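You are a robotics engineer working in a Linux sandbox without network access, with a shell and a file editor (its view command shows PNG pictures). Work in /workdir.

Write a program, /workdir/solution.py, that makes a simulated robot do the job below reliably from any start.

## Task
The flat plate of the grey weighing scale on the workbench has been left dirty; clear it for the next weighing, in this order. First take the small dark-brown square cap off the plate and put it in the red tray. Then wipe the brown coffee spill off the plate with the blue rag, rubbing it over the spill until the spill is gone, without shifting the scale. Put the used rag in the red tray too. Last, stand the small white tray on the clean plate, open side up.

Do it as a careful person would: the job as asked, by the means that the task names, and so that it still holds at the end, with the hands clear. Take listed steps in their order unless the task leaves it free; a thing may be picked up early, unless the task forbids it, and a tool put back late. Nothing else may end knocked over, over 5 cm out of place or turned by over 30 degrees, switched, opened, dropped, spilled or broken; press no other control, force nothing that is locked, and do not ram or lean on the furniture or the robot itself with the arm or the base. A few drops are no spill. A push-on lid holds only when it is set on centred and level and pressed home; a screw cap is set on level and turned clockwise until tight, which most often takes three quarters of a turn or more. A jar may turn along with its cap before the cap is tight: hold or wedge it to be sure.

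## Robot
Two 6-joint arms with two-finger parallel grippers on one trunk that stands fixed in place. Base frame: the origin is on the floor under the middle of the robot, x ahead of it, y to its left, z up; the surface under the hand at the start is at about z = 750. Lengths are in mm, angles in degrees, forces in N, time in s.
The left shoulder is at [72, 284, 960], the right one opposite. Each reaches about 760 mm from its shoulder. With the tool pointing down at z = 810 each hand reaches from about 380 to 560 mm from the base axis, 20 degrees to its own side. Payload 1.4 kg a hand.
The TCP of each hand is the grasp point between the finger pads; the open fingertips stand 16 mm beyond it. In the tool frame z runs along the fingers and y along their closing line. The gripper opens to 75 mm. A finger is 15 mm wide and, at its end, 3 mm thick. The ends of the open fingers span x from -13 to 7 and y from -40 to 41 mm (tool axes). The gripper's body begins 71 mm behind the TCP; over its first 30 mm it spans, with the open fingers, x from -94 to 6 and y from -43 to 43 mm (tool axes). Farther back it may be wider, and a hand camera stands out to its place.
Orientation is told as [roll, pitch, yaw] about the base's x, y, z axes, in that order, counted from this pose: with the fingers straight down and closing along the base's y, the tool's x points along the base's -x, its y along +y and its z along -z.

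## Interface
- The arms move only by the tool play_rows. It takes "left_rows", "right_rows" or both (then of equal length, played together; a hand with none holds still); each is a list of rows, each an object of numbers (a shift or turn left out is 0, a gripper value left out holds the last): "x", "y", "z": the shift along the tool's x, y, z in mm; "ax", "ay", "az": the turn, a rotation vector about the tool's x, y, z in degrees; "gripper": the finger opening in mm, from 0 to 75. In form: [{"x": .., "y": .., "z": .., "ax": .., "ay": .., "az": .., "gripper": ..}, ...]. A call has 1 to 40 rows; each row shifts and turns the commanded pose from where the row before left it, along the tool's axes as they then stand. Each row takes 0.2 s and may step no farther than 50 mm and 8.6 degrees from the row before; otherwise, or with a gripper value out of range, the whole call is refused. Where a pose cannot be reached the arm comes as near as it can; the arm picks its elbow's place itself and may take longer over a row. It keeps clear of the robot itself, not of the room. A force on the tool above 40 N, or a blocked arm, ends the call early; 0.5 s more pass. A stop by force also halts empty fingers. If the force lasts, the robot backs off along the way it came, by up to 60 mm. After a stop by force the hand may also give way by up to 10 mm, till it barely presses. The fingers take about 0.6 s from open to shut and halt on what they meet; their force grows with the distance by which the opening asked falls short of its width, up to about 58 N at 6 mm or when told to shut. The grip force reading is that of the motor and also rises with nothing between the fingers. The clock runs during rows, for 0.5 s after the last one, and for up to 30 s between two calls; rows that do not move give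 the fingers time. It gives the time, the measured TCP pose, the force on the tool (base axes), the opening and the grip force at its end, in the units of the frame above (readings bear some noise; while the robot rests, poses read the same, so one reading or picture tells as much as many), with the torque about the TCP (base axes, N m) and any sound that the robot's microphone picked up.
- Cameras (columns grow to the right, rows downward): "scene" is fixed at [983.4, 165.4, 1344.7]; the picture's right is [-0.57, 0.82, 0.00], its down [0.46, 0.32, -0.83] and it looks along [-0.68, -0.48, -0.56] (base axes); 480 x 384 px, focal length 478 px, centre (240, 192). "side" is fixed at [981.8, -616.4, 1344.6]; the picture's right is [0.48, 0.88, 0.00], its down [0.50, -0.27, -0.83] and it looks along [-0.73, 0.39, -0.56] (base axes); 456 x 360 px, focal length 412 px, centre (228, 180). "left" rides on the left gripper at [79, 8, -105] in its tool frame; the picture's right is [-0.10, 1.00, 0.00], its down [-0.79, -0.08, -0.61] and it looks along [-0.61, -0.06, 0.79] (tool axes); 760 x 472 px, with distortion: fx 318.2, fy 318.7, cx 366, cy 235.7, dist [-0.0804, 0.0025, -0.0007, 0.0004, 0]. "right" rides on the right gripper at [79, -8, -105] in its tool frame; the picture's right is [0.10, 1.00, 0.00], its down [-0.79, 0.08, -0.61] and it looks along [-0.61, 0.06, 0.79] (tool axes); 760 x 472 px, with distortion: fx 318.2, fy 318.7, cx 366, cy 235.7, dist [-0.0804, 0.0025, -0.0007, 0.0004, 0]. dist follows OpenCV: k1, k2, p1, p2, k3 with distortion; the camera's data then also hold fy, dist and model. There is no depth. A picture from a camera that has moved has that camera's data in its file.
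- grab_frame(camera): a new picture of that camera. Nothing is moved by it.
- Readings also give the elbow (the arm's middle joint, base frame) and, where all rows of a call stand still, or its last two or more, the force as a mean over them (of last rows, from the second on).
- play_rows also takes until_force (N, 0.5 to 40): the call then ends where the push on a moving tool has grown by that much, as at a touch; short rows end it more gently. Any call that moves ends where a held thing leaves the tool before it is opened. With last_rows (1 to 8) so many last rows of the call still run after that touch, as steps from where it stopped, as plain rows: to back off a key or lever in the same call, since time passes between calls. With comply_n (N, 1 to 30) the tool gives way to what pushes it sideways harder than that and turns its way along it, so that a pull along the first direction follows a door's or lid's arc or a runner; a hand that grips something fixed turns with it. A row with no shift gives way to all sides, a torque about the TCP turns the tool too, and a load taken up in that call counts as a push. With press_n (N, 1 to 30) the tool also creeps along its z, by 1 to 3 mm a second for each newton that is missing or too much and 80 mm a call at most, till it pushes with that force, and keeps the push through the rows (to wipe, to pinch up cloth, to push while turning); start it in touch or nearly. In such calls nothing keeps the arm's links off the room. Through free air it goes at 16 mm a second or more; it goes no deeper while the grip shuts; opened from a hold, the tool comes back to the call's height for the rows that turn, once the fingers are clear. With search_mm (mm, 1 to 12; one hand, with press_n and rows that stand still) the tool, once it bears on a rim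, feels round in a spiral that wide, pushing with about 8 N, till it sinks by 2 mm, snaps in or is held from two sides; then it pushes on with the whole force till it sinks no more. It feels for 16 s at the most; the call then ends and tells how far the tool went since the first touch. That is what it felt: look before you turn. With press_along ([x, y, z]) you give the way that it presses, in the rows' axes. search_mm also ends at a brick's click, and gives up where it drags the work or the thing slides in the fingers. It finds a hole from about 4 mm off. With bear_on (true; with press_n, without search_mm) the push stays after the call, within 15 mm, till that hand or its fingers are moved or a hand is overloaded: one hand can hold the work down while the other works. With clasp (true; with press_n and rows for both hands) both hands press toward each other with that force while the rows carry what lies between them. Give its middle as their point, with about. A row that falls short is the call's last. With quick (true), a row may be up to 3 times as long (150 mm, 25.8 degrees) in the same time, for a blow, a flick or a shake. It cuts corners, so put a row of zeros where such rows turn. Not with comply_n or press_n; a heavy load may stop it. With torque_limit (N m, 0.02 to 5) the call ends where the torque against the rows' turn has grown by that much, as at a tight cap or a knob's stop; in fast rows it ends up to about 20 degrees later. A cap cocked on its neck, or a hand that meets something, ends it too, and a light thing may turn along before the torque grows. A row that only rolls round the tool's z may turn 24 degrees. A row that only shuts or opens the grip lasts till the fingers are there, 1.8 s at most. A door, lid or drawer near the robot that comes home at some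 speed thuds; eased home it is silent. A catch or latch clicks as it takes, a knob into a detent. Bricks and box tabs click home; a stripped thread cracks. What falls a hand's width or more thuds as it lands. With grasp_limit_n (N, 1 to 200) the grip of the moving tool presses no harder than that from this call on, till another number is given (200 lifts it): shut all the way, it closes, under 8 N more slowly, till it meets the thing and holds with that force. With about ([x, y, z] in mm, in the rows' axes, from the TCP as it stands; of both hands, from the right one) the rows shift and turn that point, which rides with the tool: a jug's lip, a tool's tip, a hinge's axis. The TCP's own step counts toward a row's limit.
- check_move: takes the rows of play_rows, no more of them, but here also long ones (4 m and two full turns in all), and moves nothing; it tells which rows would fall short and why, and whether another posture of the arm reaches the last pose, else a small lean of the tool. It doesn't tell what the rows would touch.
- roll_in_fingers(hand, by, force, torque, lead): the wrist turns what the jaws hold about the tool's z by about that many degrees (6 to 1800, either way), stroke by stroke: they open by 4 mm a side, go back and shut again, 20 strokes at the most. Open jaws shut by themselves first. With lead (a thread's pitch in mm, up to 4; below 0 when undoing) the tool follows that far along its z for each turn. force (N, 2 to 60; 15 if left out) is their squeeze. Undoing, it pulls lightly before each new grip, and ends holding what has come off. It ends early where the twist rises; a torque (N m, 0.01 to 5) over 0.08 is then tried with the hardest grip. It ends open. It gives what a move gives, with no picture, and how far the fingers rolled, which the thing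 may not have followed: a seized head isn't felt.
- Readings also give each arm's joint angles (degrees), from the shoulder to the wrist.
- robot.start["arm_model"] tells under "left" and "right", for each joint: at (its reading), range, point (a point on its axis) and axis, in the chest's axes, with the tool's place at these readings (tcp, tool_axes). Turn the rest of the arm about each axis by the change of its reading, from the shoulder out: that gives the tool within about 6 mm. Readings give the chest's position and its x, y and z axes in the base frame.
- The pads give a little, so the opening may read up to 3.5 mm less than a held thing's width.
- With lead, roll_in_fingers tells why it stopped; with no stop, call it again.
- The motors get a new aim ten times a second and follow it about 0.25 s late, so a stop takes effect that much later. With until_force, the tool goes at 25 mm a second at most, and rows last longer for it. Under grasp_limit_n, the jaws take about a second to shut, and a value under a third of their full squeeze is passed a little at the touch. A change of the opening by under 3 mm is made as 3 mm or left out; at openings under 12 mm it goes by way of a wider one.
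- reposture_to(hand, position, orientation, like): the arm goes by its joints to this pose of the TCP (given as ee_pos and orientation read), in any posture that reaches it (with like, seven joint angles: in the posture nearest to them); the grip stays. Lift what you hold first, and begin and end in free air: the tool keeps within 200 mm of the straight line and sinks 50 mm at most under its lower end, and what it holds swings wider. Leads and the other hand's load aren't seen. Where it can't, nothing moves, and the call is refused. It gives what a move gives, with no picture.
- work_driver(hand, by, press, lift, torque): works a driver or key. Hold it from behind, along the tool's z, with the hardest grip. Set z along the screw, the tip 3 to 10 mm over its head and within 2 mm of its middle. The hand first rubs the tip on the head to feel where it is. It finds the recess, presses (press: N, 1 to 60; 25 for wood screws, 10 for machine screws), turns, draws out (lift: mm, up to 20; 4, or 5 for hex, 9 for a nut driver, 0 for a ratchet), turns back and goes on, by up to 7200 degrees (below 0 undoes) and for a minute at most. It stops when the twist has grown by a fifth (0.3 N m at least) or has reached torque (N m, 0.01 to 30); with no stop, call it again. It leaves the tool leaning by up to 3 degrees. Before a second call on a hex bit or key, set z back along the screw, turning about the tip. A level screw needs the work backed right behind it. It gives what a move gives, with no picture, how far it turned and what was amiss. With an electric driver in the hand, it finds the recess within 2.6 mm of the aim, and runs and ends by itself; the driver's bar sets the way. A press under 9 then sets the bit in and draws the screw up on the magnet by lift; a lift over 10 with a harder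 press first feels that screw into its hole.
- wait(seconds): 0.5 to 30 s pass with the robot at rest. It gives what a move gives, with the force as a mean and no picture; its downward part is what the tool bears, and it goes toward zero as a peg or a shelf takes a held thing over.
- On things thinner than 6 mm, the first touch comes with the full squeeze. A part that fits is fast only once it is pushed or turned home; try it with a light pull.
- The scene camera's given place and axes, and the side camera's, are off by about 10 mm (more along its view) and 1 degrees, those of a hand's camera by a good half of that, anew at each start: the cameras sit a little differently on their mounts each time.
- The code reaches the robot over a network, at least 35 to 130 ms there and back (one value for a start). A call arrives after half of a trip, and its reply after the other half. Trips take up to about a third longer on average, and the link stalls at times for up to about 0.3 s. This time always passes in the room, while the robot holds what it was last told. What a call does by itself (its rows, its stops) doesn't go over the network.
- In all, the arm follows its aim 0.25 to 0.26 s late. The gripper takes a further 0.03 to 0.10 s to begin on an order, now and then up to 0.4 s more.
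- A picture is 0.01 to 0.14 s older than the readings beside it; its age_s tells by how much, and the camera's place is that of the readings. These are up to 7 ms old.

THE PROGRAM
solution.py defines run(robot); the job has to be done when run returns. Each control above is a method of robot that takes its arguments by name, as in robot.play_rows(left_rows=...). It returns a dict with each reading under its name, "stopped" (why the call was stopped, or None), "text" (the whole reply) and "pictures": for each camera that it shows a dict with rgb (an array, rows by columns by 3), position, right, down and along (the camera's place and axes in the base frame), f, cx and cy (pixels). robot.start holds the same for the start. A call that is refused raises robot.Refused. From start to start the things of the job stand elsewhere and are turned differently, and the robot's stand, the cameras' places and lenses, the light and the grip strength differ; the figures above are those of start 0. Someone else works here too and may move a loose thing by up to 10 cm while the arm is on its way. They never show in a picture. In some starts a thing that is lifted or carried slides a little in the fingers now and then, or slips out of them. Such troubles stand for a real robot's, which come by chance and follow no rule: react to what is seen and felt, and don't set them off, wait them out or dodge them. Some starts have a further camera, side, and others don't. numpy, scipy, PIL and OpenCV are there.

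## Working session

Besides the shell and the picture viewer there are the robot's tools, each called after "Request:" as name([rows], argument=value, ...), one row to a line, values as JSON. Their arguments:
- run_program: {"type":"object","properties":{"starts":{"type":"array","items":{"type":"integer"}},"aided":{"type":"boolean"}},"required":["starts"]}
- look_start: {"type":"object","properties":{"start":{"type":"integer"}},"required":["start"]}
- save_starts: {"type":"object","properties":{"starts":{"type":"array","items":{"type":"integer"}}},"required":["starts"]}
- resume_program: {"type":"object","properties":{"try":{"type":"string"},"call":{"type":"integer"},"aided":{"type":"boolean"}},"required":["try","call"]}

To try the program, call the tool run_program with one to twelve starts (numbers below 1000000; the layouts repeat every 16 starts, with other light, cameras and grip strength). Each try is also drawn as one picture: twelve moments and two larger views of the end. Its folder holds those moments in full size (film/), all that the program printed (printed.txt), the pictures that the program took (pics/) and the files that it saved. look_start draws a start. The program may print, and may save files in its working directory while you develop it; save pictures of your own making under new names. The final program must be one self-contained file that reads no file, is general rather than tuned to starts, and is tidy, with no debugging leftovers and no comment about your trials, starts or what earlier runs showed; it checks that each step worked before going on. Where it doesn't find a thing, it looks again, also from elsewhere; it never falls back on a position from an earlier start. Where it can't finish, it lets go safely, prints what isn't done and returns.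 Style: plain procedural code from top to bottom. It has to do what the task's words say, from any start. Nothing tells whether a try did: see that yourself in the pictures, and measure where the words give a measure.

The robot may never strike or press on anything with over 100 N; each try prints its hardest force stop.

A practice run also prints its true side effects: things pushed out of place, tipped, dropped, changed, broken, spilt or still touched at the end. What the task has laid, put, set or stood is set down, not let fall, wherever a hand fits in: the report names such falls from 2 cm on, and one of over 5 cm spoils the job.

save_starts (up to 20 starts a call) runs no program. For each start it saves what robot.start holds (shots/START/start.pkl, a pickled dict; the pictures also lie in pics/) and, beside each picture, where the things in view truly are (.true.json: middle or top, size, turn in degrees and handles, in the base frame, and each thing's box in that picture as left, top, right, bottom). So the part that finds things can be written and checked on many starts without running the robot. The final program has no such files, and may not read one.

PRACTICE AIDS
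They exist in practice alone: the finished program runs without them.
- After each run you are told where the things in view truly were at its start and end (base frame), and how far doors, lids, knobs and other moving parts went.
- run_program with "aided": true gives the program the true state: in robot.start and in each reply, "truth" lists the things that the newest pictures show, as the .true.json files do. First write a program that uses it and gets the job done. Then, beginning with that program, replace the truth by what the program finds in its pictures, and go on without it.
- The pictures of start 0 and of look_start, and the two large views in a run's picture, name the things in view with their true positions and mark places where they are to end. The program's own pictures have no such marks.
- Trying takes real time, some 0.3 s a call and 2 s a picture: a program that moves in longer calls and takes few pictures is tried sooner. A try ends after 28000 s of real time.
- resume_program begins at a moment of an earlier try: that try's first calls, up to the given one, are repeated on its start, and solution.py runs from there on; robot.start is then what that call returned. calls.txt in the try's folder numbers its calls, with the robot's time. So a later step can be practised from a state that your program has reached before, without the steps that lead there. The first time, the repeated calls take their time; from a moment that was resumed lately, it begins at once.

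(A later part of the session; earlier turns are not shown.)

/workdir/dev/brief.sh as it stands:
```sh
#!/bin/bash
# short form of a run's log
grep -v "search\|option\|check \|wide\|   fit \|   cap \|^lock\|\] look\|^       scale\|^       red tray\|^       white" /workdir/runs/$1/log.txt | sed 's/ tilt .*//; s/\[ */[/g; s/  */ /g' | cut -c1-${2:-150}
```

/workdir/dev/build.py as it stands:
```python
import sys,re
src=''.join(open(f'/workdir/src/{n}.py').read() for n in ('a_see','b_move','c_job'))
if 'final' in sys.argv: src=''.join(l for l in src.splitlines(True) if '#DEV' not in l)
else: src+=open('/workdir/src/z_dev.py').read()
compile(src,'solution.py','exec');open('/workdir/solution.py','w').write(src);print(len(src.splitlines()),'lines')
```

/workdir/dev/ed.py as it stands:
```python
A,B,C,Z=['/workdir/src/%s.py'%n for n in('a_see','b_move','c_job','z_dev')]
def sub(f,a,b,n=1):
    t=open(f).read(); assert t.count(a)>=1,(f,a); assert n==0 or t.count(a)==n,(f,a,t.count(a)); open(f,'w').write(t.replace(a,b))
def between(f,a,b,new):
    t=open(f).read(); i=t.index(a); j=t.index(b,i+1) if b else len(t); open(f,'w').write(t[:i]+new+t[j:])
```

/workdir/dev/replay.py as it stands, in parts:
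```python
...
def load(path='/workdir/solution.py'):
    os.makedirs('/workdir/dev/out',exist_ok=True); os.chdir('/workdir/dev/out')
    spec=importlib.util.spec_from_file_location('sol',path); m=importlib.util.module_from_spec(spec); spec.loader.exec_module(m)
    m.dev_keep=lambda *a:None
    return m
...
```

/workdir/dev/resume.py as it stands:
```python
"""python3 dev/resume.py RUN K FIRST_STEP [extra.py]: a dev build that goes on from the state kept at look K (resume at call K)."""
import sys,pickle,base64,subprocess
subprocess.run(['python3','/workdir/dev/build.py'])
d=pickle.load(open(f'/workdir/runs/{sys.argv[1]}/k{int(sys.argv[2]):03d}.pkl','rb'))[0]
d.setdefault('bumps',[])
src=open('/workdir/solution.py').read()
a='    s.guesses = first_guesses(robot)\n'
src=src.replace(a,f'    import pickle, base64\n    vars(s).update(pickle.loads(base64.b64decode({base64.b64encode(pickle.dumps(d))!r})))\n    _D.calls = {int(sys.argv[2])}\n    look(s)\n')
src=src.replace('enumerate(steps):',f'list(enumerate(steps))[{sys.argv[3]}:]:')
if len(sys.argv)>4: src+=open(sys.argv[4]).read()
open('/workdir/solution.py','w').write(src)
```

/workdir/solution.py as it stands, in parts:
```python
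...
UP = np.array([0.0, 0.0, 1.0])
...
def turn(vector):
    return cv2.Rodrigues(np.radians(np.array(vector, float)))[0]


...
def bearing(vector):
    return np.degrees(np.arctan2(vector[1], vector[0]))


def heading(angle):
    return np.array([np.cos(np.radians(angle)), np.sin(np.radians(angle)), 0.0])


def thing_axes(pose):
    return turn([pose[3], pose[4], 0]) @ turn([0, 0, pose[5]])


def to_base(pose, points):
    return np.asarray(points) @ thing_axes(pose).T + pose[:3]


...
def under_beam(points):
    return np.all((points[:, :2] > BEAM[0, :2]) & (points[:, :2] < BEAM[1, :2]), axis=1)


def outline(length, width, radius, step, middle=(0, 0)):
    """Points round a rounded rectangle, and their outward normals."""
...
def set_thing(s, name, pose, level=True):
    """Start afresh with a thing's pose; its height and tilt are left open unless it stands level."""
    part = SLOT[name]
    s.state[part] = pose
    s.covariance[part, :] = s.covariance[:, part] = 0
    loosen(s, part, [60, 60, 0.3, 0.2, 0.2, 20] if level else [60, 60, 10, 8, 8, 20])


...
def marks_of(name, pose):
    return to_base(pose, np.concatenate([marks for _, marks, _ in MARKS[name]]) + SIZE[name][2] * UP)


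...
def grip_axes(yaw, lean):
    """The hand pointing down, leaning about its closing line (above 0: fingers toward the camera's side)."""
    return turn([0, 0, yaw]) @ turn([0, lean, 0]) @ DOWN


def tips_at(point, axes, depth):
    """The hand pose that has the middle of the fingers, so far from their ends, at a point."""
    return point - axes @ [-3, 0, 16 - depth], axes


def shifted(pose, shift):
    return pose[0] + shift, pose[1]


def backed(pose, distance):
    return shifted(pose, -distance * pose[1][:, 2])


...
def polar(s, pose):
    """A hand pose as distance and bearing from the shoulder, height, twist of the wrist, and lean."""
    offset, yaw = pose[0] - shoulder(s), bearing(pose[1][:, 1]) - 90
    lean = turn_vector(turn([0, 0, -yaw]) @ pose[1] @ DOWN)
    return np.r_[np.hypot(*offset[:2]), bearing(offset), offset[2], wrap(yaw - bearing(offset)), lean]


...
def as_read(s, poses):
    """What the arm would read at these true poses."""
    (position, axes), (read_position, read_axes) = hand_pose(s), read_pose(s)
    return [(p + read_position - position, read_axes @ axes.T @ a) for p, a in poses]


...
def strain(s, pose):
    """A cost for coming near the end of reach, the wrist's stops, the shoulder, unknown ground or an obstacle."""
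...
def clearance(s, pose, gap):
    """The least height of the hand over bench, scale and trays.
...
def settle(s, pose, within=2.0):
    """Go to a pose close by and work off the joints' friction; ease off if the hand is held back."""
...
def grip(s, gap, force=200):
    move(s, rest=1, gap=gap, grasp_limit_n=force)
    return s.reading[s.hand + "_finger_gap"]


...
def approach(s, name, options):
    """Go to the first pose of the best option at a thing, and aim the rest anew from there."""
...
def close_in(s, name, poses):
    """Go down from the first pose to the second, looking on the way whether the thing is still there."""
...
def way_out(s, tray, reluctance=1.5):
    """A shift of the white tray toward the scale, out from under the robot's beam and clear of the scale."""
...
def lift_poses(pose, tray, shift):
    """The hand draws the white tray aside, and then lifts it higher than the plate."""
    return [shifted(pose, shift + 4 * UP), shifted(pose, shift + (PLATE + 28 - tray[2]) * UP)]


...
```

```bash
cd /workdir && dev/brief.sh 032_start49 200 | head -70; python3 dev/resume.py 024_start28 145 3
```

```text
===== stand the white tray on the plate
 [144] 211.0 move [74.4 508.2 898. ] [-28.3 2.7 21.2 0.5] off [1.4 -4.2 4.8] F [-0.2, -4.1, -1.1] gap 75.0 0.1 
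 [145] 214.0 move [47.7 479.6 932.8] [31. 2.3 18.6 0.4] off [4.7 -3.8 0.9] F [-0.1, 3.9, -0.3] gap 75.0 0.0 
 [146] 217.0 move [31.4 443.3 933.1] [90. 1.5 15.5 0.2] off [4.7 2.1 -3.1] F [-1.2, 2.2, 0.2] gap 75.0 0.1 
 [147] 217.7 move [34.1 444.9 930.4] [91.6 0. 15.1 0. ] off [2. 0.5 -0.4] F [-1.4, 1.0, 1.2] gap 75.0 0.1 
 [149] 219.4 move [37.8 443.1 927.4] [92.9 1.1 15.7 0.2] off F [-1.9, 0.1, 1.7] gap 30.4 0.1 
 [151] 222.6 move [38.8 443.4 927.1] [93.6 1.2 16.1 0.2] off F [0.0, -0.2, 1.2] gap 0.0 42.9 
!!!!! no way to reach the place
 [153] 224.6 move [39.2 443.5 927. ] [93.7 1.1 16. 0.2] off F [-0.7, -0.5, 1.0] gap 74.8 0.1 
===== stand the white tray on the plate
 [155] 226.4 move [39.8 443.6 927.1] [93.8 1.1 16. 0.2] off F [-0.3, -1.2, 0.8] gap 29.8 0.1 
 [157] 229.9 move [40.2 443.3 927.2] [94. 1.1 16.1 0.2] off F [0.7, -1.5, 0.4] gap 0.0 11.6 
!!!!! no way to reach the place
 [159] 232.0 move [40.6 443.2 927.3] [94.1 1.1 16.1 0.2] off F [-0.3, 0.0, 0.4] gap 74.8 0.0 
===== stand the white tray on the plate
 [161] 233.7 move [40.6 443.1 927.4] [94.1 1. 16.1 0.1] off F [-0.7, 0.1, 0.5] gap 29.8 0.0 
 [163] 236.8 move [41.2 443. 927.4] [94.2 1.1 16.2 0.1] off F [0.8, -0.4, 0.2] gap 0.0 0.1 
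!!!!! no way to reach the place
 [165] 238.9 move [41.7 443. 927.5] [94.3 1. 16.2 0.1] off F [-0.6, 0.4, 0.6] gap 74.8 0.1 
===== stand the white tray on the plate
 [168] 243.4 move [149.9 419. 943.3] [39.7 -0.1 3.6 -0. ] off [1.1 3.8 1.8] F [0.2, 1.1, -1.1] gap 74.8 0.0 
 [169] 247.2 move [223.2 337.6 961.2] [-18.2 0.7 -9.8 -0.1] off [-1.3 -3.6 -1.9] F [-0.4, 1.0, -0.2] gap 74.8 0.1 
 [170] 250.2 move [224.9 243.4 967.2] [-58.5 0.4 -20.1 -0.1] off [0.1 -1.2 2.8] F [-1.5, 1.8, -2.7] gap 74.8 0.0 
 [174] 257.9 move [282.8 324.2 968.9] [-91.5 -0.3 7.3 -0. ] off [2. 3.6 -0.1] F [-1.3, 0.0, -0.8] gap 74.8 0.0 
 [175] 258.8 move [293.9 356.3 972.4] [-100.4 0.2 15. 0. ] off [-1.5 0.1 -2.4] F [0.0, -2.4, -0.1] gap 74.8 0.0 
 [178] 264.8 move [279.9 363.4 960.9] [-45.1 0.8 15.4 0.1] off [-0.5 -2.2 0.4] F [-1.1, -0.3, -1.0] gap 74.8 0.1 
 [179] 267.7 move [265.7 363.7 946.8] [14. 0.2 15.7 0. ] off [1.2 -0.5 0.6] F [3.5, 0.8, 1.7] gap 74.8 0.1 
 [180] 270.7 move [255.5 363.4 933.3] [72.5 -0.7 14.6 -0.1] off [-1. 1.1 0.1] F [3.2, 1.3, 2.7] gap 74.8 0.1 
 [181] 271.8 move [251.6 364.1 929.8] [86.8 0.3 14.6 0. ] off [-0.3 0.7 0.2] F [2.9, 1.5, 0.1] gap 74.8 0.1 
 [184] 275.1 move [276.7 314.5 909.8] [100.3 -0.6 15.1 -0.1] off [-0.4 -4.7 0.2] F [1.2, 2.0, 0.3] gap 74.8 0.0 
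 [188] 279.7 move [205.3 417.4 903.4] [99. -0.5 -0.1 0. ] off [-2.3 0.8 -2.8] F [3.3, 1.1, 0.6] gap 74.8 0.0 
 [189] 282.1 move [96.7 449.2 892.4] [96.6 -0.2 -16.6 0. ] off [1.7 1. -0.2] F [-0.5, -0.9, -1.7] gap 74.8 0.0 
 [190] 283.1 move [74. 447.5 891.6] [96.2 -0.1 -19.9 0. ] off [-0.3 -0.7 -1.6] F [2.7, 0.8, -0.2] gap 74.8 0.1 
 [194] 287.5 move [81.4 490.1 901.8] [39. 1.2 -12.5 -0.1] off [1.9 7.9 2.6] F [0.3, -3.5, -1.2] gap 74.8 0.0 
 [195] 290.4 move [87. 498. 916.5] [-19.4 -0.3 -6.7 0. ] off [0.8 -1.3 0.7] F [-0.7, -1.3, -1.0] gap 74.8 0.1 
 [196] 293.4 move [85.3 447.6 932.8] [-77.3 0.9 -0.5 -0. ] off [-1.6 -3.6 -2.8] F [-0.9, 1.5, 1.4] gap 74.8 0.0 
 [199] 295.9 move [54.8 475. 890.3] [-71.3 -0.2 0.4 -0. ] off [-1.3 2.9 -0.3] F [1.0, -1.0, 2.0] gap 74.8 0.0 
 [203] 300.4 move [41. 513. 889.7] [-14.8 -0.3 -5.8 0. ] off [-1.2 3.3 0.5] F [2.7, -2.1, 0.0] gap 74.7 0.1 
 [204] 303.3 move [27.1 500.2 890.2] [40.7 -0.8 -15.1 0.1] off [2.5 -7.2 -0.2] F [2.1, 3.2, -0.1] gap 74.8 0.1 
 [205] 305.7 move [29.2 440.1 888.9] [80.6 -0.5 -19.9 0.1] off [2.4 -2.3 1.1] F [-1.0, 0.3, 0.5] gap 74.8 0.0 
 [208] 308.4 move [30.5 475.4 930.5] [73.5 -0. -20.4 0. ] off [-1.1 2.9 -0.5] F [-1.6, -2.3, -1.5] gap 74.8 0.1 
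 [210] 310.5 move [30.9 475.8 931.8] [74.1 -0.5 -20.3 0.1] off F [-0.3, 0.5, -0.9] gap 30.3 0.0 
 [214] 314.6 move [50.8 465.9 903.8] [18.8 0.5 2.2 0. ] off [-0.7 0.3 0.3] F [-1.0, -3.9, -1.6] gap 30.3 0.1 
 [215] 316.3 move [60.7 461. 841.5] [-8.3 0.1 11.1 0. ] off [-2.2 -0.2 -3. ] F [-1.0, -0.8, 2.3] gap 30.3 0.0 
 approach white tray 1.5216677348474876
 [217] 317.9 move [58.8 457.4 837.1] [-9.6 -0.3 12.6 -0. ] off [0. 4.7 1.4] F [0.8, -4.2, 0.6] gap 30.3 0.0 
 [218] 318.6 move [59.1 460.9 837.7] [-9.2 -0.1 12.2 -0. ] off [-0.3 1.1 0.7] F [0.7, -2.0, 0.0] gap 30.3 0.0 
 close in white tray 0.0
 [219] 319.8 move [58. 458.7 805.4] [-9.3 0.2 11.4 0. ] off [-0.3 -4. -2. ] F [0.4, -0.2, 1.6] gap 30.3 0.0 
 [220] 320.6 move [57.4 455.6 803.1] [-9.5 0. 11.8 0. ] off [0.2 -0.9 0.4] F [1.3, 0.0, 1.6] gap 30.3 0.1 
 close in white tray 0.0
 [222] 322.0 move [57.6 462.5 786.7] [-9.5 0.4 9.5 0. ] off [-0.8 -13.9 -11.9] F [0.4, -2.5, 18.9] gap 30.1 0.0 ['the left forearm leant on something, up to 10 N']
 [223] 323.3 move [57.6 460.9 788.6] [-9.5 0.2 9.9 0. ] off [-0.1 -5.3 14.5] F [1.9, -0.9, 2.8] gap 30.3 0.1 ['the left forearm leant on something, up to 11 N']
!!!!! the arm brushes against something
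 [224] 324.0 move [57.6 460.9 788.7] [-9.5 0.2 10. 0. ] off [1.6 9.3 54.1] F [1.5, 0.1, 3.5] gap 30.3 0.1 ["left hand out of reach, approached as far as the arm can: row 1 (row 1: the arm would meet t
 [225] 326.8 move [58.4 452.3 840. ] [-8.9 -0.3 15.4 -0. ] off [0.8 18. 2.8] F [-0.9, 0.5, -2.3] gap 30.3 0.0 ['the left forearm leant on something, up to 6 N']
 [226] 328.1 move [58.6 468.9 842.8] [-8.9 0.1 10.6 0. ] off [0.6 1.4 -0. ] F [0.9, 1.4, -1.6] gap 30.1 0.1 
 [227] 329.2 move [59.3 468.5 842.9] [-8.8 -0.1 10.7 -0. ] off F [0.3, -0.4, -2.0] gap 74.8 0.0 
===== stand the white tray on the plate
 [229] 331.4 move [60. 469.3 839.3] [-8.8 -0.7 11. -0.1] off F [1.2, -1.5, -0.5] gap 29.8 0.1 
 [235] 333.5 move [61.3 465. 838.5] [-8. -0.1 11.1 -0. ] off [1.2 -3.9 -0. ] F [-0.1, 3.1, -0.5] gap 29.8 0.1 
 approach white tray 0.6461368678295234
 [237] 335.0 move [62.6 463.1 838.5] [-7.4 0.2 11.5 0. ] off [0.2 -2.3 -0. ] F [-1.6, 3.9, -1.0] gap 29.8 0.1 
 close in white tray 0.0
 [238] 337.0 move [62.2 449.1 807.5] [-7.9 0.3 11.8 0. ] off [-0.5 4.3 -4. ] F [-1.3, -0.3, -0.3] gap 29.8 0.0 
 [239] 337.8 move [61.6 449.4 802.3] [-8.1 0. 12.6 0. ] off [0.1 4.1 1.2] F [-0.3, -5.0, 2.1] gap 29.8 0.0 
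 [240] 338.6 move [61.7 455.1 802. ] [-8.1 0.1 12. 0. ] off [0.1 -1.7 1.5] F [0.2, -3.9, -0.1] gap 29.8 0.0 
 close in white tray 0.0
 [242] 340.7 move [60.8 448.8 778.1] [-8.4 0.2 11.6 0. ] off [0. -1.4 -3.2] F [0.4, 0.2, 1.9] gap 29.8 0.0 
 [243] 341.5 move [60.6 446.4 774.9] [-8.5 0.1 11.8 0. ] off [0.2 1. 0. ] F [1.7, -2.0, 2.9] gap 29.8 0.0 
1546 lines
```

Request:
resume_program(try="024_start28", call=145, aided=true)

```text
start 28: the program ran to its end; ended at 278 s after 70 calls; force stops 0; side effects: none; picture: runs/033_start28/film.png
truly, at the start (base frame, mm): square bottle cap middle [388.0, -297.0, 781.0], turned 20.0 degrees; reject tray middle [270.0, -235.0, 767.0], turned -180.0 degrees; cleaning rag middle [258.0, -388.0, 751.0], its own corners [[337.0, -306.0, 751.0], [180.0, -309.0, 751.0], [181.0, -466.0, 753.0], [338.0, -463.0, 751.0]], 100% lying open; weighing tray middle [640.0, -360.0, 760.0], turned -6.0 degrees; kitchen scale pan top [450.0, -338.0, 768.0], turned -180.0 degrees; staking pin middle [139.0, -535.0, 796.0], slid to -0.0 (shut 0.0, open 6.0); right press trigger middle [73.0, -498.0, 785.0], slid to -0.0 (shut 0.0, open 3.0); kitchen scale tare button middle [395.0, -234.0, 769.0], slid to -0.0 (shut 0.0, open 2.0); kitchen scale middle [450.0, -320.0, 759.0], turned -180.0 degrees; wand stem middle [414.0, -697.0, 763.0], turned -115.0 degrees; wand stem middle [462.0, -710.0, 763.0], turned 157.0 degrees; parts tray middle [440.0, -730.0, 762.0], turned 177.0 degrees; flocked tip middle [272.0, -780.0, 757.0], turned 71.0 degrees
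truly, at the end (base frame, mm): square bottle cap middle [271.0, -206.0, 767.0], turned 91.0 degrees; reject tray middle [270.0, -235.0, 767.0], turned 180.0 degrees; cleaning rag middle [267.0, -244.0, 767.0], its own corners [[340.0, -191.0, 755.0], [231.0, -210.0, 756.0], [201.0, -286.0, 755.0], [314.0, -269.0, 755.0]], 38% lying open; weighing tray middle [460.0, -339.0, 778.0], turned 1.0 degrees; kitchen scale pan top [450.0, -338.0, 768.0], turned -180.0 degrees; kitchen scale middle [450.0, -320.0, 759.0], turned -180.0 degrees; wand stem middle [414.0, -697.0, 763.0], turned -115.0 degrees; kitchen scale tare button middle [395.0, -234.0, 769.0], slid to -0.0 (shut 0.0, open 2.0); middle press air lever middle [682.0, -486.0, 794.0], turned to 0.0 degrees (shut 90.0, open 0.0); wand stem middle [462.0, -710.0, 763.0], turned 157.0 degrees; parts tray middle [440.0, -730.0, 762.0], turned 177.0 degrees; wand stem middle [487.0, -726.0, 763.0], turned 164.0 degrees; wand stem middle [433.0, -760.0, 763.0], turned -96.0 degrees; hex key middle [590.0, -720.0, 752.0], turned -100.0 degrees; right press trigger middle [73.0, -498.0, 785.0], slid to -0.0 (shut 0.0, open 3.0); tip tray middle [265.0, -800.0, 757.0], turned -90.0 degrees
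truly, parts that move: staking pin slides from 0 (shut) to 6 (open) mm: -0 at the start, -0 to -0 on the way, -0 at the end; right press trigger slides from 0 (shut) to 3 (open) mm: -0 at the start, -0 to -0 on the way, -0 at the end; kitchen scale tare button slides from 0 (shut) to 2 (open) mm: -0 at the start, -0 to -0 on the way, -0 at the end; middle press air lever turns from 90 (shut) to 0 (open) degrees: 0 at the start, 0 to 0 on the way, 0 at the end; middle press trigger slides from 0 (shut) to 3 (open) mm: -0 at the start, -0 to -0 on the way, -0 at the end
Done: cap and rag are in the red tray, and the white tray stands on the clean plate.
```

```bash
cd /workdir && dev/brief.sh 032_start49 200 | sed -n '71,140p'; grep -n "white tray" runs/032_start49/log.txt | grep -v "search\|wide\|fit\|look" | cut -c1-200 | head -40
```

```text
 close in white tray 0.0
 [245] 344.1 move [60.2 444.7 773.4] [-8.6 0. 12.4 0. ] off F [1.4, 1.1, 0.7] gap 2.4 34.6 
 [246] 347.2 move [89.2 499. 774.2] [-0.4 -0.1 12. -0. ] off [1.6 0.3 4.7] F [-2.1, -5.6, 2.7] gap 2.4 34.4 
 [247] 349.6 move [92.7 503.5 815.6] [0.5 -0.4 12.4 -0. ] off [-1.9 -4.1 5.2] F [-0.4, -0.6, -3.0] gap 2.4 34.4 
 in hand 1.0 [-0.5 -0.2 -2.3 -0.4 -0.5 -0.5]
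!!!!! no way to reach the place
 [249] 353.1 move [93.5 505.3 788.4] [0.6 -0.3 11.2 -0. ] off [-0.9 -1.7 -5.4] F [-0.1, 1.0, 0.0] gap 2.4 34.7 
 [250] 353.9 move [92.9 499.9 781.7] [0.6 -0.4 12.6 -0. ] off [-0.2 3.6 1.3] F [-1.0, -2.5, 0.7] gap 2.4 34.5 
 [251] 355.6 move [93.3 502.1 774.3] [0.7 -0.3 12.3 -0. ] off F [-0.5, -2.4, 4.8] gap 2.4 35.5 press ['the left forearm leant on something, up to 4 N']
 [252] 357.4 move [92.9 502.4 773.4] [0.6 -0.2 12.1 -0. ] off F [-1.1, -1.9, 5.1] gap 2.4 34.5 press ['the left forearm leant on something, up to 6 N']
 [253] 358.4 move [93.1 502.9 773. ] [0.7 -0.3 12. -0. ] off F [0.4, -2.6, 5.7] gap 22.3 0.0 ['the left forearm leant on something, up to 6 N']
 [254] 359.9 move [93.5 503.4 787.5] [0.8 -0.2 13.7 -0. ] off [0.2 4.7 9.9] F [-0.5, 0.0, -2.9] gap 22.3 0.0 ['the left forearm leant on something, up to 4 N']
 [255] 360.9 move [94.3 510.8 797.1] [0.8 -0.3 11.7 -0. ] off [-0.5 -2.7 0.4] F [0.5, 1.9, -2.4] gap 22.3 0.1 
 [256] 363.1 move [95.4 520.2 836.2] [0.8 -0.3 12.3 -0. ] off [-0.6 -3.9 0.4] F [0.9, -0.7, -1.5] gap 22.3 0.1 
 [257] 364.2 move [103.8 516.7 839.7] [1.8 -2.5 12.6 -0.3] off F [5.1, -3.7, 0.4] gap 74.5 0.0 
 [258] 365.0 move [103.9 516.7 839.8] [1.8 -2.5 12.5 -0.3] off F [5.1, -0.2, 0.5] gap 74.5 0.1 
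5:===== stand the white tray on the plate
25:       white tray [ -0.9 446.  750.   -0.    0.  172.3] err [ 4.1 -2.   0. ] yaw 0.3 rel [ 2.9  0.6 -0.5] tilt 0 
34:       white tray [  0.5 446.3 750.1  -0.    0.  171.3] err [ 5.5 -1.7  0.1] yaw -0.7 rel [ 3.6  1.6 -0.5] tilt 0 
51:       white tray [  1.3 445.4 750.1  -0.    0.  172.3] err [ 6.3 -2.6  0.1] yaw 0.3 rel [ 4.6  1.5 -0.5] tilt 0 
54:===== stand the white tray on the plate
62:       white tray [  1.4 445.4 750.1  -0.    0.  172.2] err [ 6.4 -2.6  0.1] yaw 0.2 rel [ 4.6  1.4 -0.5] tilt 0 
71:       white tray [  2.3 445.4 750.1  -0.    0.  172.2] err [ 7.3 -2.6  0.1] yaw 0.2 rel [ 5.   1.9 -0.5] tilt 0 
88:       white tray [  2.6 445.2 750.1  -0.    0.  172.4] err [ 7.6 -2.8  0.1] yaw 0.4 rel [ 5.3  2.  -0.5] tilt 0 
91:===== stand the white tray on the plate
99:       white tray [  3.  445.4 750.1  -0.    0.  172.2] err [ 8.  -2.6  0.1] yaw 0.2 rel [ 5.3  2.3 -0.4] tilt 0 
108:       white tray [  3.  445.2 750.1  -0.    0.  172.1] err [ 8.  -2.8  0.1] yaw 0.1 rel [ 5.3  2.1 -0.4] tilt 0 
125:       white tray [  3.7 445.2 750.1  -0.    0.  172.2] err [ 8.7 -2.8  0.1] yaw 0.2 rel [ 5.7  2.5 -0.4] tilt 0 
128:===== stand the white tray on the plate
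241:       white tray [ -6.4 441.8 750.   -0.    0.  171.4] err [-1.4 -6.2  0. ] yaw -0.6 rel [ 2.9 -7.   0.2] tilt 0 
250:       white tray [ -5.8 442.1 750.   -0.    0.  171.6] err [-0.8 -5.9  0. ] yaw -0.4 rel [ 2.8 -6.   0.2] tilt 0 
267:       white tray [ -5.7 443.5 750.   -0.    0.  171.5] err [-0.7 -4.5  0. ] yaw -0.5 rel [ 1.8 -5.   0.2] tilt 0 
268:  approach white tray 1.5216677348474876
271:  close in white tray 0.0
280:  close in white tray 0.0
288:===== stand the white tray on the plate
296:       white tray [ -3.2 442.3 750.   -0.    0.  171.6] err [ 1.8 -6.7  0. ] yaw -1.4 rel [ 4.8 -5.2  0.2] tilt 0 
305:       white tray [ -1.9 442.2 750.   -0.    0.  171.7] err [ 3.1 -6.8  0. ] yaw -1.3 rel [ 5.8 -4.6  0.2] tilt 0 
324:       white tray [ -1.7 442.3 750.   -0.    0.  171.4] err [ 3.3 -6.7  0. ] yaw -1.6 rel [ 6.1 -4.3  0.2] tilt 0 
325:  approach white tray 0.6461368678295234
327:  close in white tray 0.0
337:  close in white tray 0.0
346:  close in white tray 0.0
354:       white tray [ 30.7 499.8 793.1  -0.1   0.1 171.9] err [ 3.7 -6.2  2.1] yaw -1.1 rel [ 4.9 -4.   2.3] tilt 1 
```

View /workdir/runs/032_start49/film.png

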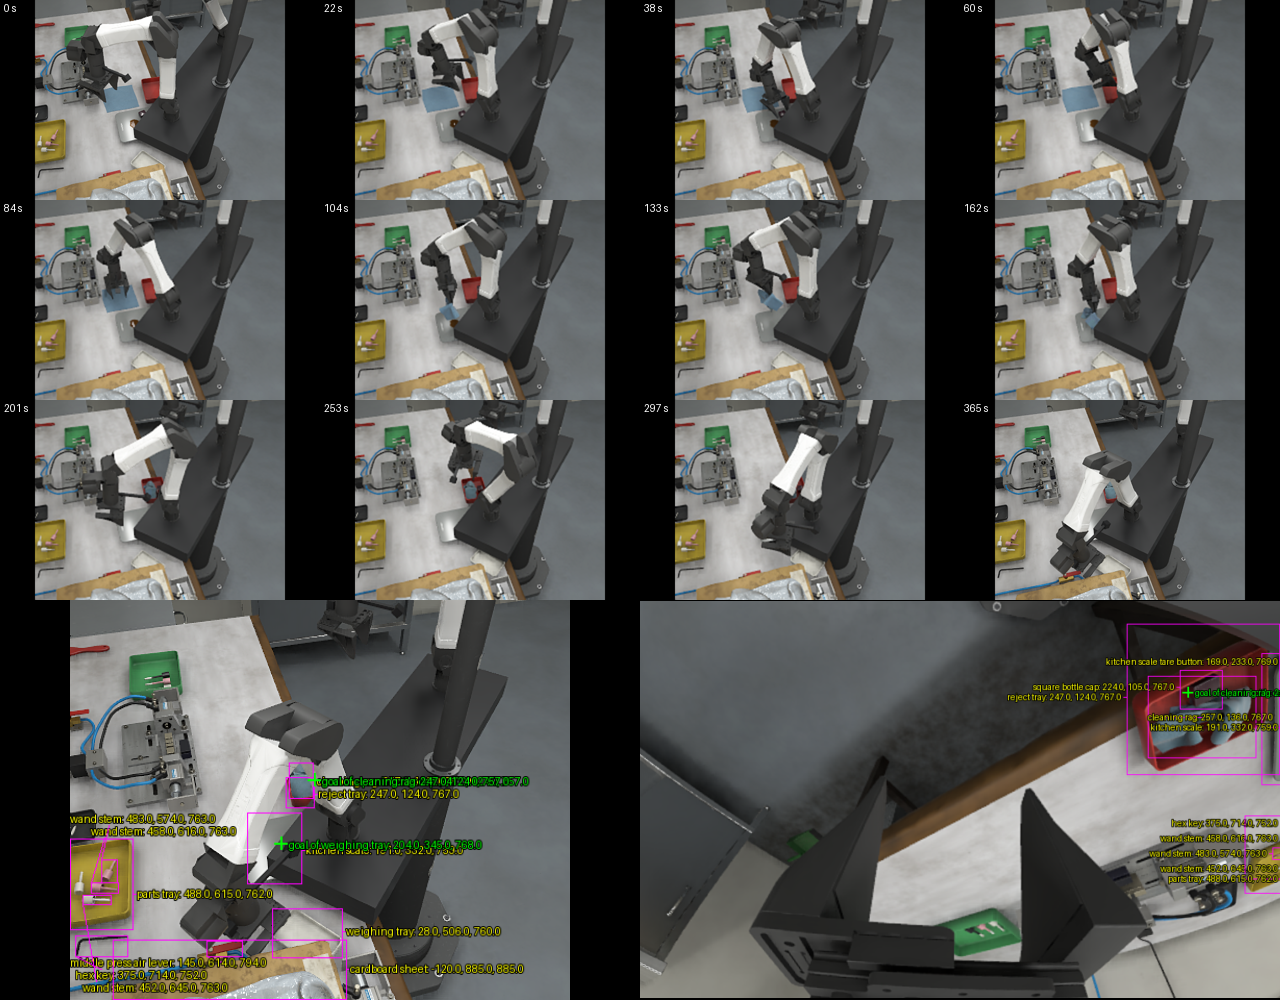

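```bash
cd /workdir && python3 - <<'E'
import sys; sys.path.insert(0,'dev')
from ed import *
between(C,'def tray_grasps','def tray_places','''def wall_grips(s, tray):
    """The tray is wider than the gripper opens, so it is taken by a wall.  Gives costs and hand poses."""
    walls = [((x, side * 38.5, 0), 0) for x in (-36, -18, 0, 18, 36) for side in (-1, 1)]
    walls += [((side * 61, y, 0), 90) for y in (-14, -7, 0, 7, 14) for side in (-1, 1)]
    grips = []
    for point, along in walls:
        for yaw in (along, along + 180):
            for lean in (0, 12, 22, -12, -22, -32):
                corner = 10 * np.sin(np.radians(abs(lean)))
                pose = tips_at(to_base(tray, point + (6.5 + corner) * UP), thing_axes(tray) @ grip_axes(yaw, lean), 0)
                grips.append((np.linalg.norm(point) / 15 + abs(lean) / 15 + abs(polar(s, pose)[3]) / 120
                              + max(0, 2 - clearance(s, pose, 30)), pose))
    return grips


def tray_grasps(s, tray):
    options, shift = [], way_out(s, tray)
    for cost, pose in wall_grips(s, tray):
        lifted = lift_poses(pose, tray, shift)[-1]
        options.append((cost + max(0, 2 - clearance(s, lifted, 0)), [backed(pose, 65), pose, lifted]))
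    return options


def tray_pulls(s, tray):
    """The fingers pinch a wall of the white tray and pull it some way out from under the beam."""
    shift = 35 * heading(bearing(way_out(s, tray)))
    return [(cost + 99 * (clearance(s, shifted(pose, shift + 30 * UP), 0) < 0),
             [backed(pose, 65), pose, shifted(pose, shift)]) for cost, pose in wall_grips(s, tray)]


def tray_hooks(s, tray):
    """The shut fingers dip into the white tray, leaning toward where it is to go, and draw it there."""
    options, shift = [], way_out(s, tray, 0.5)
    along = heading(bearing(shift))
    points = to_base(tray, np.concatenate([outline(125 - 2 * k, 80 - 2 * k, 0, 18)[0] for k in (14, 20, 26, 32)]))
    for point in points[(points - tray[:3]) @ along > 0]:
        ahead, aside = (point - tray[:3]) @ along, np.cross(point - tray[:3], along)[2]
        for veer in (0, 30, -30):
            for lean in (10, 20, 28, 36):
                for side in (-90, 90):
                    yaw = bearing(shift) + veer
                    pose = tips_at(point + 10 * UP, turn(lean * heading(yaw + 90)) @ grip_axes(yaw + side, 0), 0)
                    end = shifted(pose, shift + 8 * along)
                    if clearance(s, pose, 0) > 1 and clearance(s, shifted(end, 20 * UP), 0) > 1:
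                        cost = lean / 12 + abs(veer) / 30 + abs(aside) / 12 - ahead / 15
                        options.append((cost, [backed(pose, 60), pose, end]))
    return options


def draw_tray(s):
    """Draw the white tray over the bench to where it can be picked up."""
    hidden = under_beam(marks_of("white tray", s.places["white tray"])).any()
    options, gap = (tray_pulls, 30) if hidden else (tray_hooks, 0)
    grip(s, gap, 10)
    _, start, end = close_in(s, "white tray", approach(s, "white tray", options))
    grip(s, 0, 10)
    shift = end[0] - start[0]
    for share in (0.25, 0.5, 0.75, 1):
        settle(s, shifted(start, share * shift), 5)
    grip(s, gap, 10)
    s.places["white tray"][:2] += shift[:2]
    set_thing(s, "white tray", s.places["white tray"])
    settle(s, backed(shifted(start, 0.9 * shift), 50), 6)
    grip(s, 30)


''')
E
python3 dev/build.py final; cat > dev/t7.py <<'E'
import sys,pickle
sys.path.insert(0,'/workdir')
import numpy as np
import solution as S
from solution import *
np.set_printoptions(precision=0,suppress=True,linewidth=200)
d=pickle.load(open(f'/workdir/runs/{sys.argv[1]}/k{int(sys.argv[2]):03d}.pkl','rb'))[0]
s=SimpleNamespace(**d); s.bumps=[]
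tray=s.places['white tray'].copy()
if len(sys.argv)>3: tray[:2]=float(sys.argv[3]),float(sys.argv[4]); s.places['white tray']=tray
print(tray,s.middle,way_out(s,tray))
for f in (tray_grasps,tray_pulls):
    o=[(c+max(strain(s,p) for p in as_read(s,ps)),c,ps) for c,ps in f(s,tray)]
    o.sort(key=lambda x:x[0]); print(f.__name__)
    for t,c,ps in o[:4]: print('  %.1f %.1f'%(t,c),ps[1][0],polar(s,ps[1])[3:],ps[2][0],'clear %.0f'%clearance(s,ps[1],30))
E
python3 dev/t7.py 032_start49 154; python3 dev/t7.py 032_start49 211;  for p in "10 478" "55 501" "10 430" "40 440" "80 450" "-30 500" "0 560" "60 590" "120 540"; do python3 dev/t7.py 032_start49 211 $p; done
```

```text
1465 lines
[  1. 445. 750.  -0.   0. 172.] [202. 331. 750.] [ 7. 39.  0.]
tray_grasps
  113.5 106.6 [ 62. 440. 776.] [-7.  0. 22.  0.] [ 69. 480. 822.] clear 3
  113.8 106.6 [ 61. 433. 776.] [-7.  0. 22.  0.] [ 68. 473. 822.] clear 3
  117.0 105.9 [ 63. 445. 775.] [-7.  0. 12.  0.] [ 70. 484. 821.] clear 3
  117.4 109.2 [ 63. 447. 776.] [-7.  0. 22.  0.] [ 70. 487. 822.] clear -1
tray_pulls
  110.7 104.6 [ 62. 440. 776.] [-7.  0. 22.  0.] [ 68. 475. 776.] clear 3
  111.8 104.6 [ 61. 433. 776.] [-7.  0. 22.  0.] [ 67. 468. 776.] clear 3
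  114.5 107.2 [ 63. 447. 776.] [-7.  0. 22.  0.] [ 69. 482. 776.] clear -1
  115.0 103.9 [ 63. 445. 775.] [-7.  0. 12.  0.] [ 69. 479. 775.] clear 3
[ -6. 442. 750.  -0.   0. 171.] [190. 330. 750.] [30. 52.  0.]
tray_grasps
  115.4 106.0 [ 55. 440. 775.] [-11.   0.  12.   0.] [ 85. 492. 821.] clear 3
  116.3 106.6 [ 54. 436. 776.] [-11.   0.  22.   0.] [ 84. 488. 822.] clear 3
  120.3 109.2 [ 55. 443. 776.] [-10.   0.  22.   0.] [ 85. 495. 822.] clear -1
  122.0 106.7 [ 52. 422. 776.] [-12.   0.  22.   0.] [ 82. 474. 822.] clear -99
tray_pulls
  11.9 5.6 [ 54. 436. 776.] [-11.   0.  22.   0.] [ 72. 466. 776.] clear 3
  14.4 5.0 [ 55. 440. 775.] [-11.   0.  12.   0.] [ 72. 470. 775.] clear 3
  113.0 106.7 [ 53. 429. 776.] [-12.   0.  22.   0.] [ 71. 459. 776.] clear -99
  114.6 107.2 [ 55. 443. 776.] [-10.   0.  22.   0.] [ 73. 473. 776.] clear -1
[ 10. 478. 750.  -0.   0. 171.] [190. 330. 750.] [19.  7.  0.]
tray_grasps
  9.6 6.3 [ 62. 509. 774.] [ 82.   0. -32.  -0.] [ 81. 516. 820.] clear 3
  9.7 5.6 [ 44. 512. 774.] [ 77.   0. -32.  -0.] [ 63. 519. 820.] clear 3
  9.9 5.7 [ 60. 509. 774.] [ 81.   0. -22.  -0.] [ 79. 516. 820.] clear 3
  10.6 5.0 [ 68. 455. 775.] [-6.  0. 12.  0.] [ 87. 462. 821.] clear 3
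tray_pulls
  9.8 6.3 [ 62. 509. 774.] [ 82.   0. -32.  -0.] [ 95. 521. 774.] clear 3
  10.0 5.6 [ 44. 512. 774.] [ 77.   0. -32.  -0.] [ 77. 524. 774.] clear 3
  10.2 5.7 [ 60. 509. 774.] [ 81.   0. -22.  -0.] [ 93. 521. 774.] clear 3
  10.6 5.0 [ 68. 455. 775.] [-6.  0. 12.  0.] [101. 467. 775.] clear 3
[ 55. 501. 750.  -0.   0. 171.] [190. 330. 750.] [0. 0. 0.]
tray_grasps
  9.3 5.1 [ 82. 536. 776.] [-93.  -0.  22.  -0.] [ 82. 536. 822.] clear 3
  11.0 6.4 [107. 532. 774.] [ 93.   0. -32.  -0.] [107. 532. 820.] clear 3
  11.2 5.7 [ 89. 535. 774.] [ 89.   0. -32.  -0.] [ 89. 535. 820.] clear 3
  11.5 5.8 [105. 532. 774.] [ 92.   0. -22.  -0.] [105. 532. 820.] clear 3
tray_pulls
  9.3 5.1 [ 82. 536. 776.] [-93.  -0.  22.  -0.] [117. 536. 776.] clear 3
  11.0 6.4 [107. 532. 774.] [ 93.   0. -32.  -0.] [142. 532. 774.] clear 3
  11.2 5.7 [ 89. 535. 774.] [ 89.   0. -32.  -0.] [124. 535. 774.] clear 3
  11.5 5.8 [105. 532. 774.] [ 92.   0. -22.  -0.] [140. 532. 774.] clear 3
[ 10. 430. 750.  -0.   0. 171.] [190. 330. 750.] [10. 59.  0.]
tray_grasps
  122.7 106.3 [ 27. 466. 774.] [ 70.   0. -32.  -0.] [ 37. 526. 820.] clear -99
  122.8 106.6 [ 44. 464. 774.] [ 76.   0. -32.  -0.] [ 55. 523. 820.] clear -99
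  123.3 106.5 [  9. 469. 774.] [ 65.   0. -32.  -0.] [ 19. 528. 820.] clear -99
  123.4 107.3 [ 62. 461. 774.] [ 82.   0. -32.  -0.] [ 73. 520. 820.] clear -99
tray_pulls
  21.5 14.5 [ 73. 438. 776.] [-3.  0. 22.  0.] [ 79. 472. 776.] clear -7
  112.5 106.6 [ 72. 431. 776.] [-3.  0. 22.  0.] [ 78. 465. 776.] clear -99
  116.8 106.6 [ 71. 424. 776.] [-4.  0. 22.  0.] [ 77. 459. 776.] clear -99
  120.3 106.0 [ 72. 435. 775.] [-3.  0. 12.  0.] [ 79. 470. 775.] clear -99
[ 40. 440. 750.  -0.   0. 171.] [190. 330. 750.] [30. 52.  0.]
tray_grasps
  12.5 5.0 [101. 438. 775.] [ 8.  0. 12.  0.] [131. 490. 821.] clear 3
  12.9 5.6 [101. 434. 776.] [ 8.  0. 22.  0.] [131. 486. 822.] clear 3
  16.7 8.2 [102. 441. 776.] [ 8.  0. 22.  0.] [132. 493. 822.] clear -1
  19.4 12.2 [102. 445. 775.] [ 8.  0. 12.  0.] [132. 497. 821.] clear -5
tray_pulls
  10.0 5.6 [101. 434. 776.] [ 8.  0. 22.  0.] [118. 464. 776.] clear 3
  12.5 5.0 [101. 438. 775.] [ 8.  0. 12.  0.] [119. 469. 775.] clear 3
  13.5 8.2 [102. 441. 776.] [ 8.  0. 22.  0.] [119. 471. 776.] clear -1
  16.7 12.2 [102. 445. 775.] [ 8.  0. 12.  0.] [120. 475. 775.] clear -5
[ 80. 450. 750.  -0.   0. 171.] [190. 330. 750.] [20. 35.  0.]
tray_grasps
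  7.4 3.6 [101. 486. 772.] [-86.  -0.   0.  -0.] [121. 520. 818.] clear 3
  8.2 5.0 [140. 441. 775.] [21.  0. 12.  0.] [160. 476. 821.] clear 3
  8.4 5.0 [115. 484. 774.] [-82.  -0. -12.   0.] [135. 518. 820.] clear 3
  8.6 4.1 [ 86. 488. 775.] [-91.  -0.  12.  -0.] [106. 523. 821.] clear 3
tray_pulls
  7.4 3.6 [101. 486. 772.] [-86.  -0.   0.  -0.] [118. 516. 772.] clear 3
  7.8 5.0 [140. 441. 775.] [21.  0. 12.  0.] [158. 472. 775.] clear 3
  8.4 5.0 [115. 484. 774.] [-82.  -0. -12.   0.] [133. 514. 774.] clear 3
  8.6 5.1 [141. 448. 775.] [20.  0. 12.  0.] [159. 479. 775.] clear 3
[-30. 500. 750.  -0.   0. 171.] [190. 330. 750.] [0. 0. 0.]
tray_grasps
  114.8 107.2 [ 22. 531. 774.] [ 72.   0. -32.  -0.] [ 22. 531. 820.] clear -99
  115.5 106.5 [  4. 534. 774.] [ 68.   0. -32.  -0.] [  4. 534. 820.] clear -99
  116.9 106.2 [-13. 536. 774.] [ 64.   0. -32.  -0.] [-13. 536. 820.] clear -99
  118.8 106.9 [ 15. 532. 776.] [-110.   -0.   22.   -0.] [ 15. 532. 822.] clear -99
tray_pulls
  118.8 106.9 [ 15. 532. 776.] [-110.   -0.   22.   -0.] [ 50. 532. 776.] clear -99
  122.8 106.2 [ -3. 535. 776.] [-114.   -0.   22.   -0.] [ 32. 535. 776.] clear -99
  123.3 105.8 [  6. 456. 774.] [ 62.   0. -12.  -0.] [ 41. 456. 774.] clear -99
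  128.9 105.3 [ 28. 474. 773.] [-19.   0.   0.   0.] [ 63. 474. 773.] clear -99
[  0. 560. 750.  -0.   0. 171.] [190. 330. 750.] [0. 0. 0.]
tray_grasps
  111.6 107.3 [ 41. 515. 774.] [ 76.   0. -32.  -0.] [ 41. 515. 820.] clear -99
  111.9 106.6 [ 23. 518. 774.] [ 72.   0. -32.  -0.] [ 23. 518. 820.] clear -99
  112.8 106.3 [  5. 520. 774.] [ 67.   0. -32.  -0.] [  5. 520. 820.] clear -99
  113.3 106.9 [ 33. 516. 776.] [-106.   -0.   22.   -0.] [ 33. 516. 822.] clear -99
tray_pulls
  111.6 107.3 [ 41. 515. 774.] [ 76.   0. -32.  -0.] [ 76. 515. 774.] clear -99
  111.9 106.6 [ 23. 518. 774.] [ 72.   0. -32.  -0.] [ 58. 518. 774.] clear -99
  112.1 106.6 [ 39. 515. 774.] [ 76.   0. -22.  -0.] [ 74. 515. 774.] clear -99
  113.3 106.9 [ 33. 516. 776.] [-106.   -0.   22.   -0.] [ 68. 516. 776.] clear -99
[ 60. 590. 750.  -0.   0. 171.] [190. 330. 750.] [0. 0. 0.]
tray_grasps
  13.1 6.4 [101. 545. 774.] [ 91.   0. -32.  -0.] [101. 545. 820.] clear 3
  19.9 14.6 [ 93. 546. 776.] [-91.  -0.  22.  -0.] [ 93. 546. 822.] clear -7
  112.5 106.1 [ 75. 549. 776.] [-95.  -0.  22.  -0.] [ 75. 549. 822.] clear -99
  112.8 106.1 [ 90. 547. 775.] [-92.  -0.  12.  -0.] [ 90. 547. 821.] clear -99
tray_pulls
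  13.1 6.4 [101. 545. 774.] [ 91.   0. -32.  -0.] [136. 545. 774.] clear 3
  19.9 14.6 [ 93. 546. 776.] [-91.  -0.  22.  -0.] [128. 546. 776.] clear -7
  112.5 106.1 [ 75. 549. 776.] [-95.  -0.  22.  -0.] [110. 549. 776.] clear -99
  112.8 106.1 [ 90. 547. 775.] [-92.  -0.  12.  -0.] [125. 547. 775.] clear -99
[120. 540. 750.  -0.   0. 171.] [190. 330. 750.] [0. 0. 0.]
tray_grasps
  4.5 3.5 [129. 500. 773.] [-80.  -0.   0.  -0.] [129. 500. 819.] clear 4
  4.8 4.1 [147. 497. 773.] [-75.  -0.   0.  -0.] [147. 497. 819.] clear 4
  4.8 4.3 [132. 499. 775.] [-79.  -0.  12.  -0.] [132. 499. 821.] clear 4
  4.8 3.3 [111. 502. 773.] [-84.  -0.   0.  -0.] [111. 502. 819.] clear 4
tray_pulls
  4.5 3.5 [129. 500. 773.] [-80.  -0.   0.  -0.] [164. 500. 773.] clear 4
  4.8 4.1 [147. 497. 773.] [-75.  -0.   0.  -0.] [182. 497. 773.] clear 4
  4.8 4.3 [132. 499. 775.] [-79.  -0.  12.  -0.] [167. 499. 775.] clear 4
  4.8 3.3 [111. 502. 773.] [-84.  -0.   0.  -0.] [146. 502. 773.] clear 4
```

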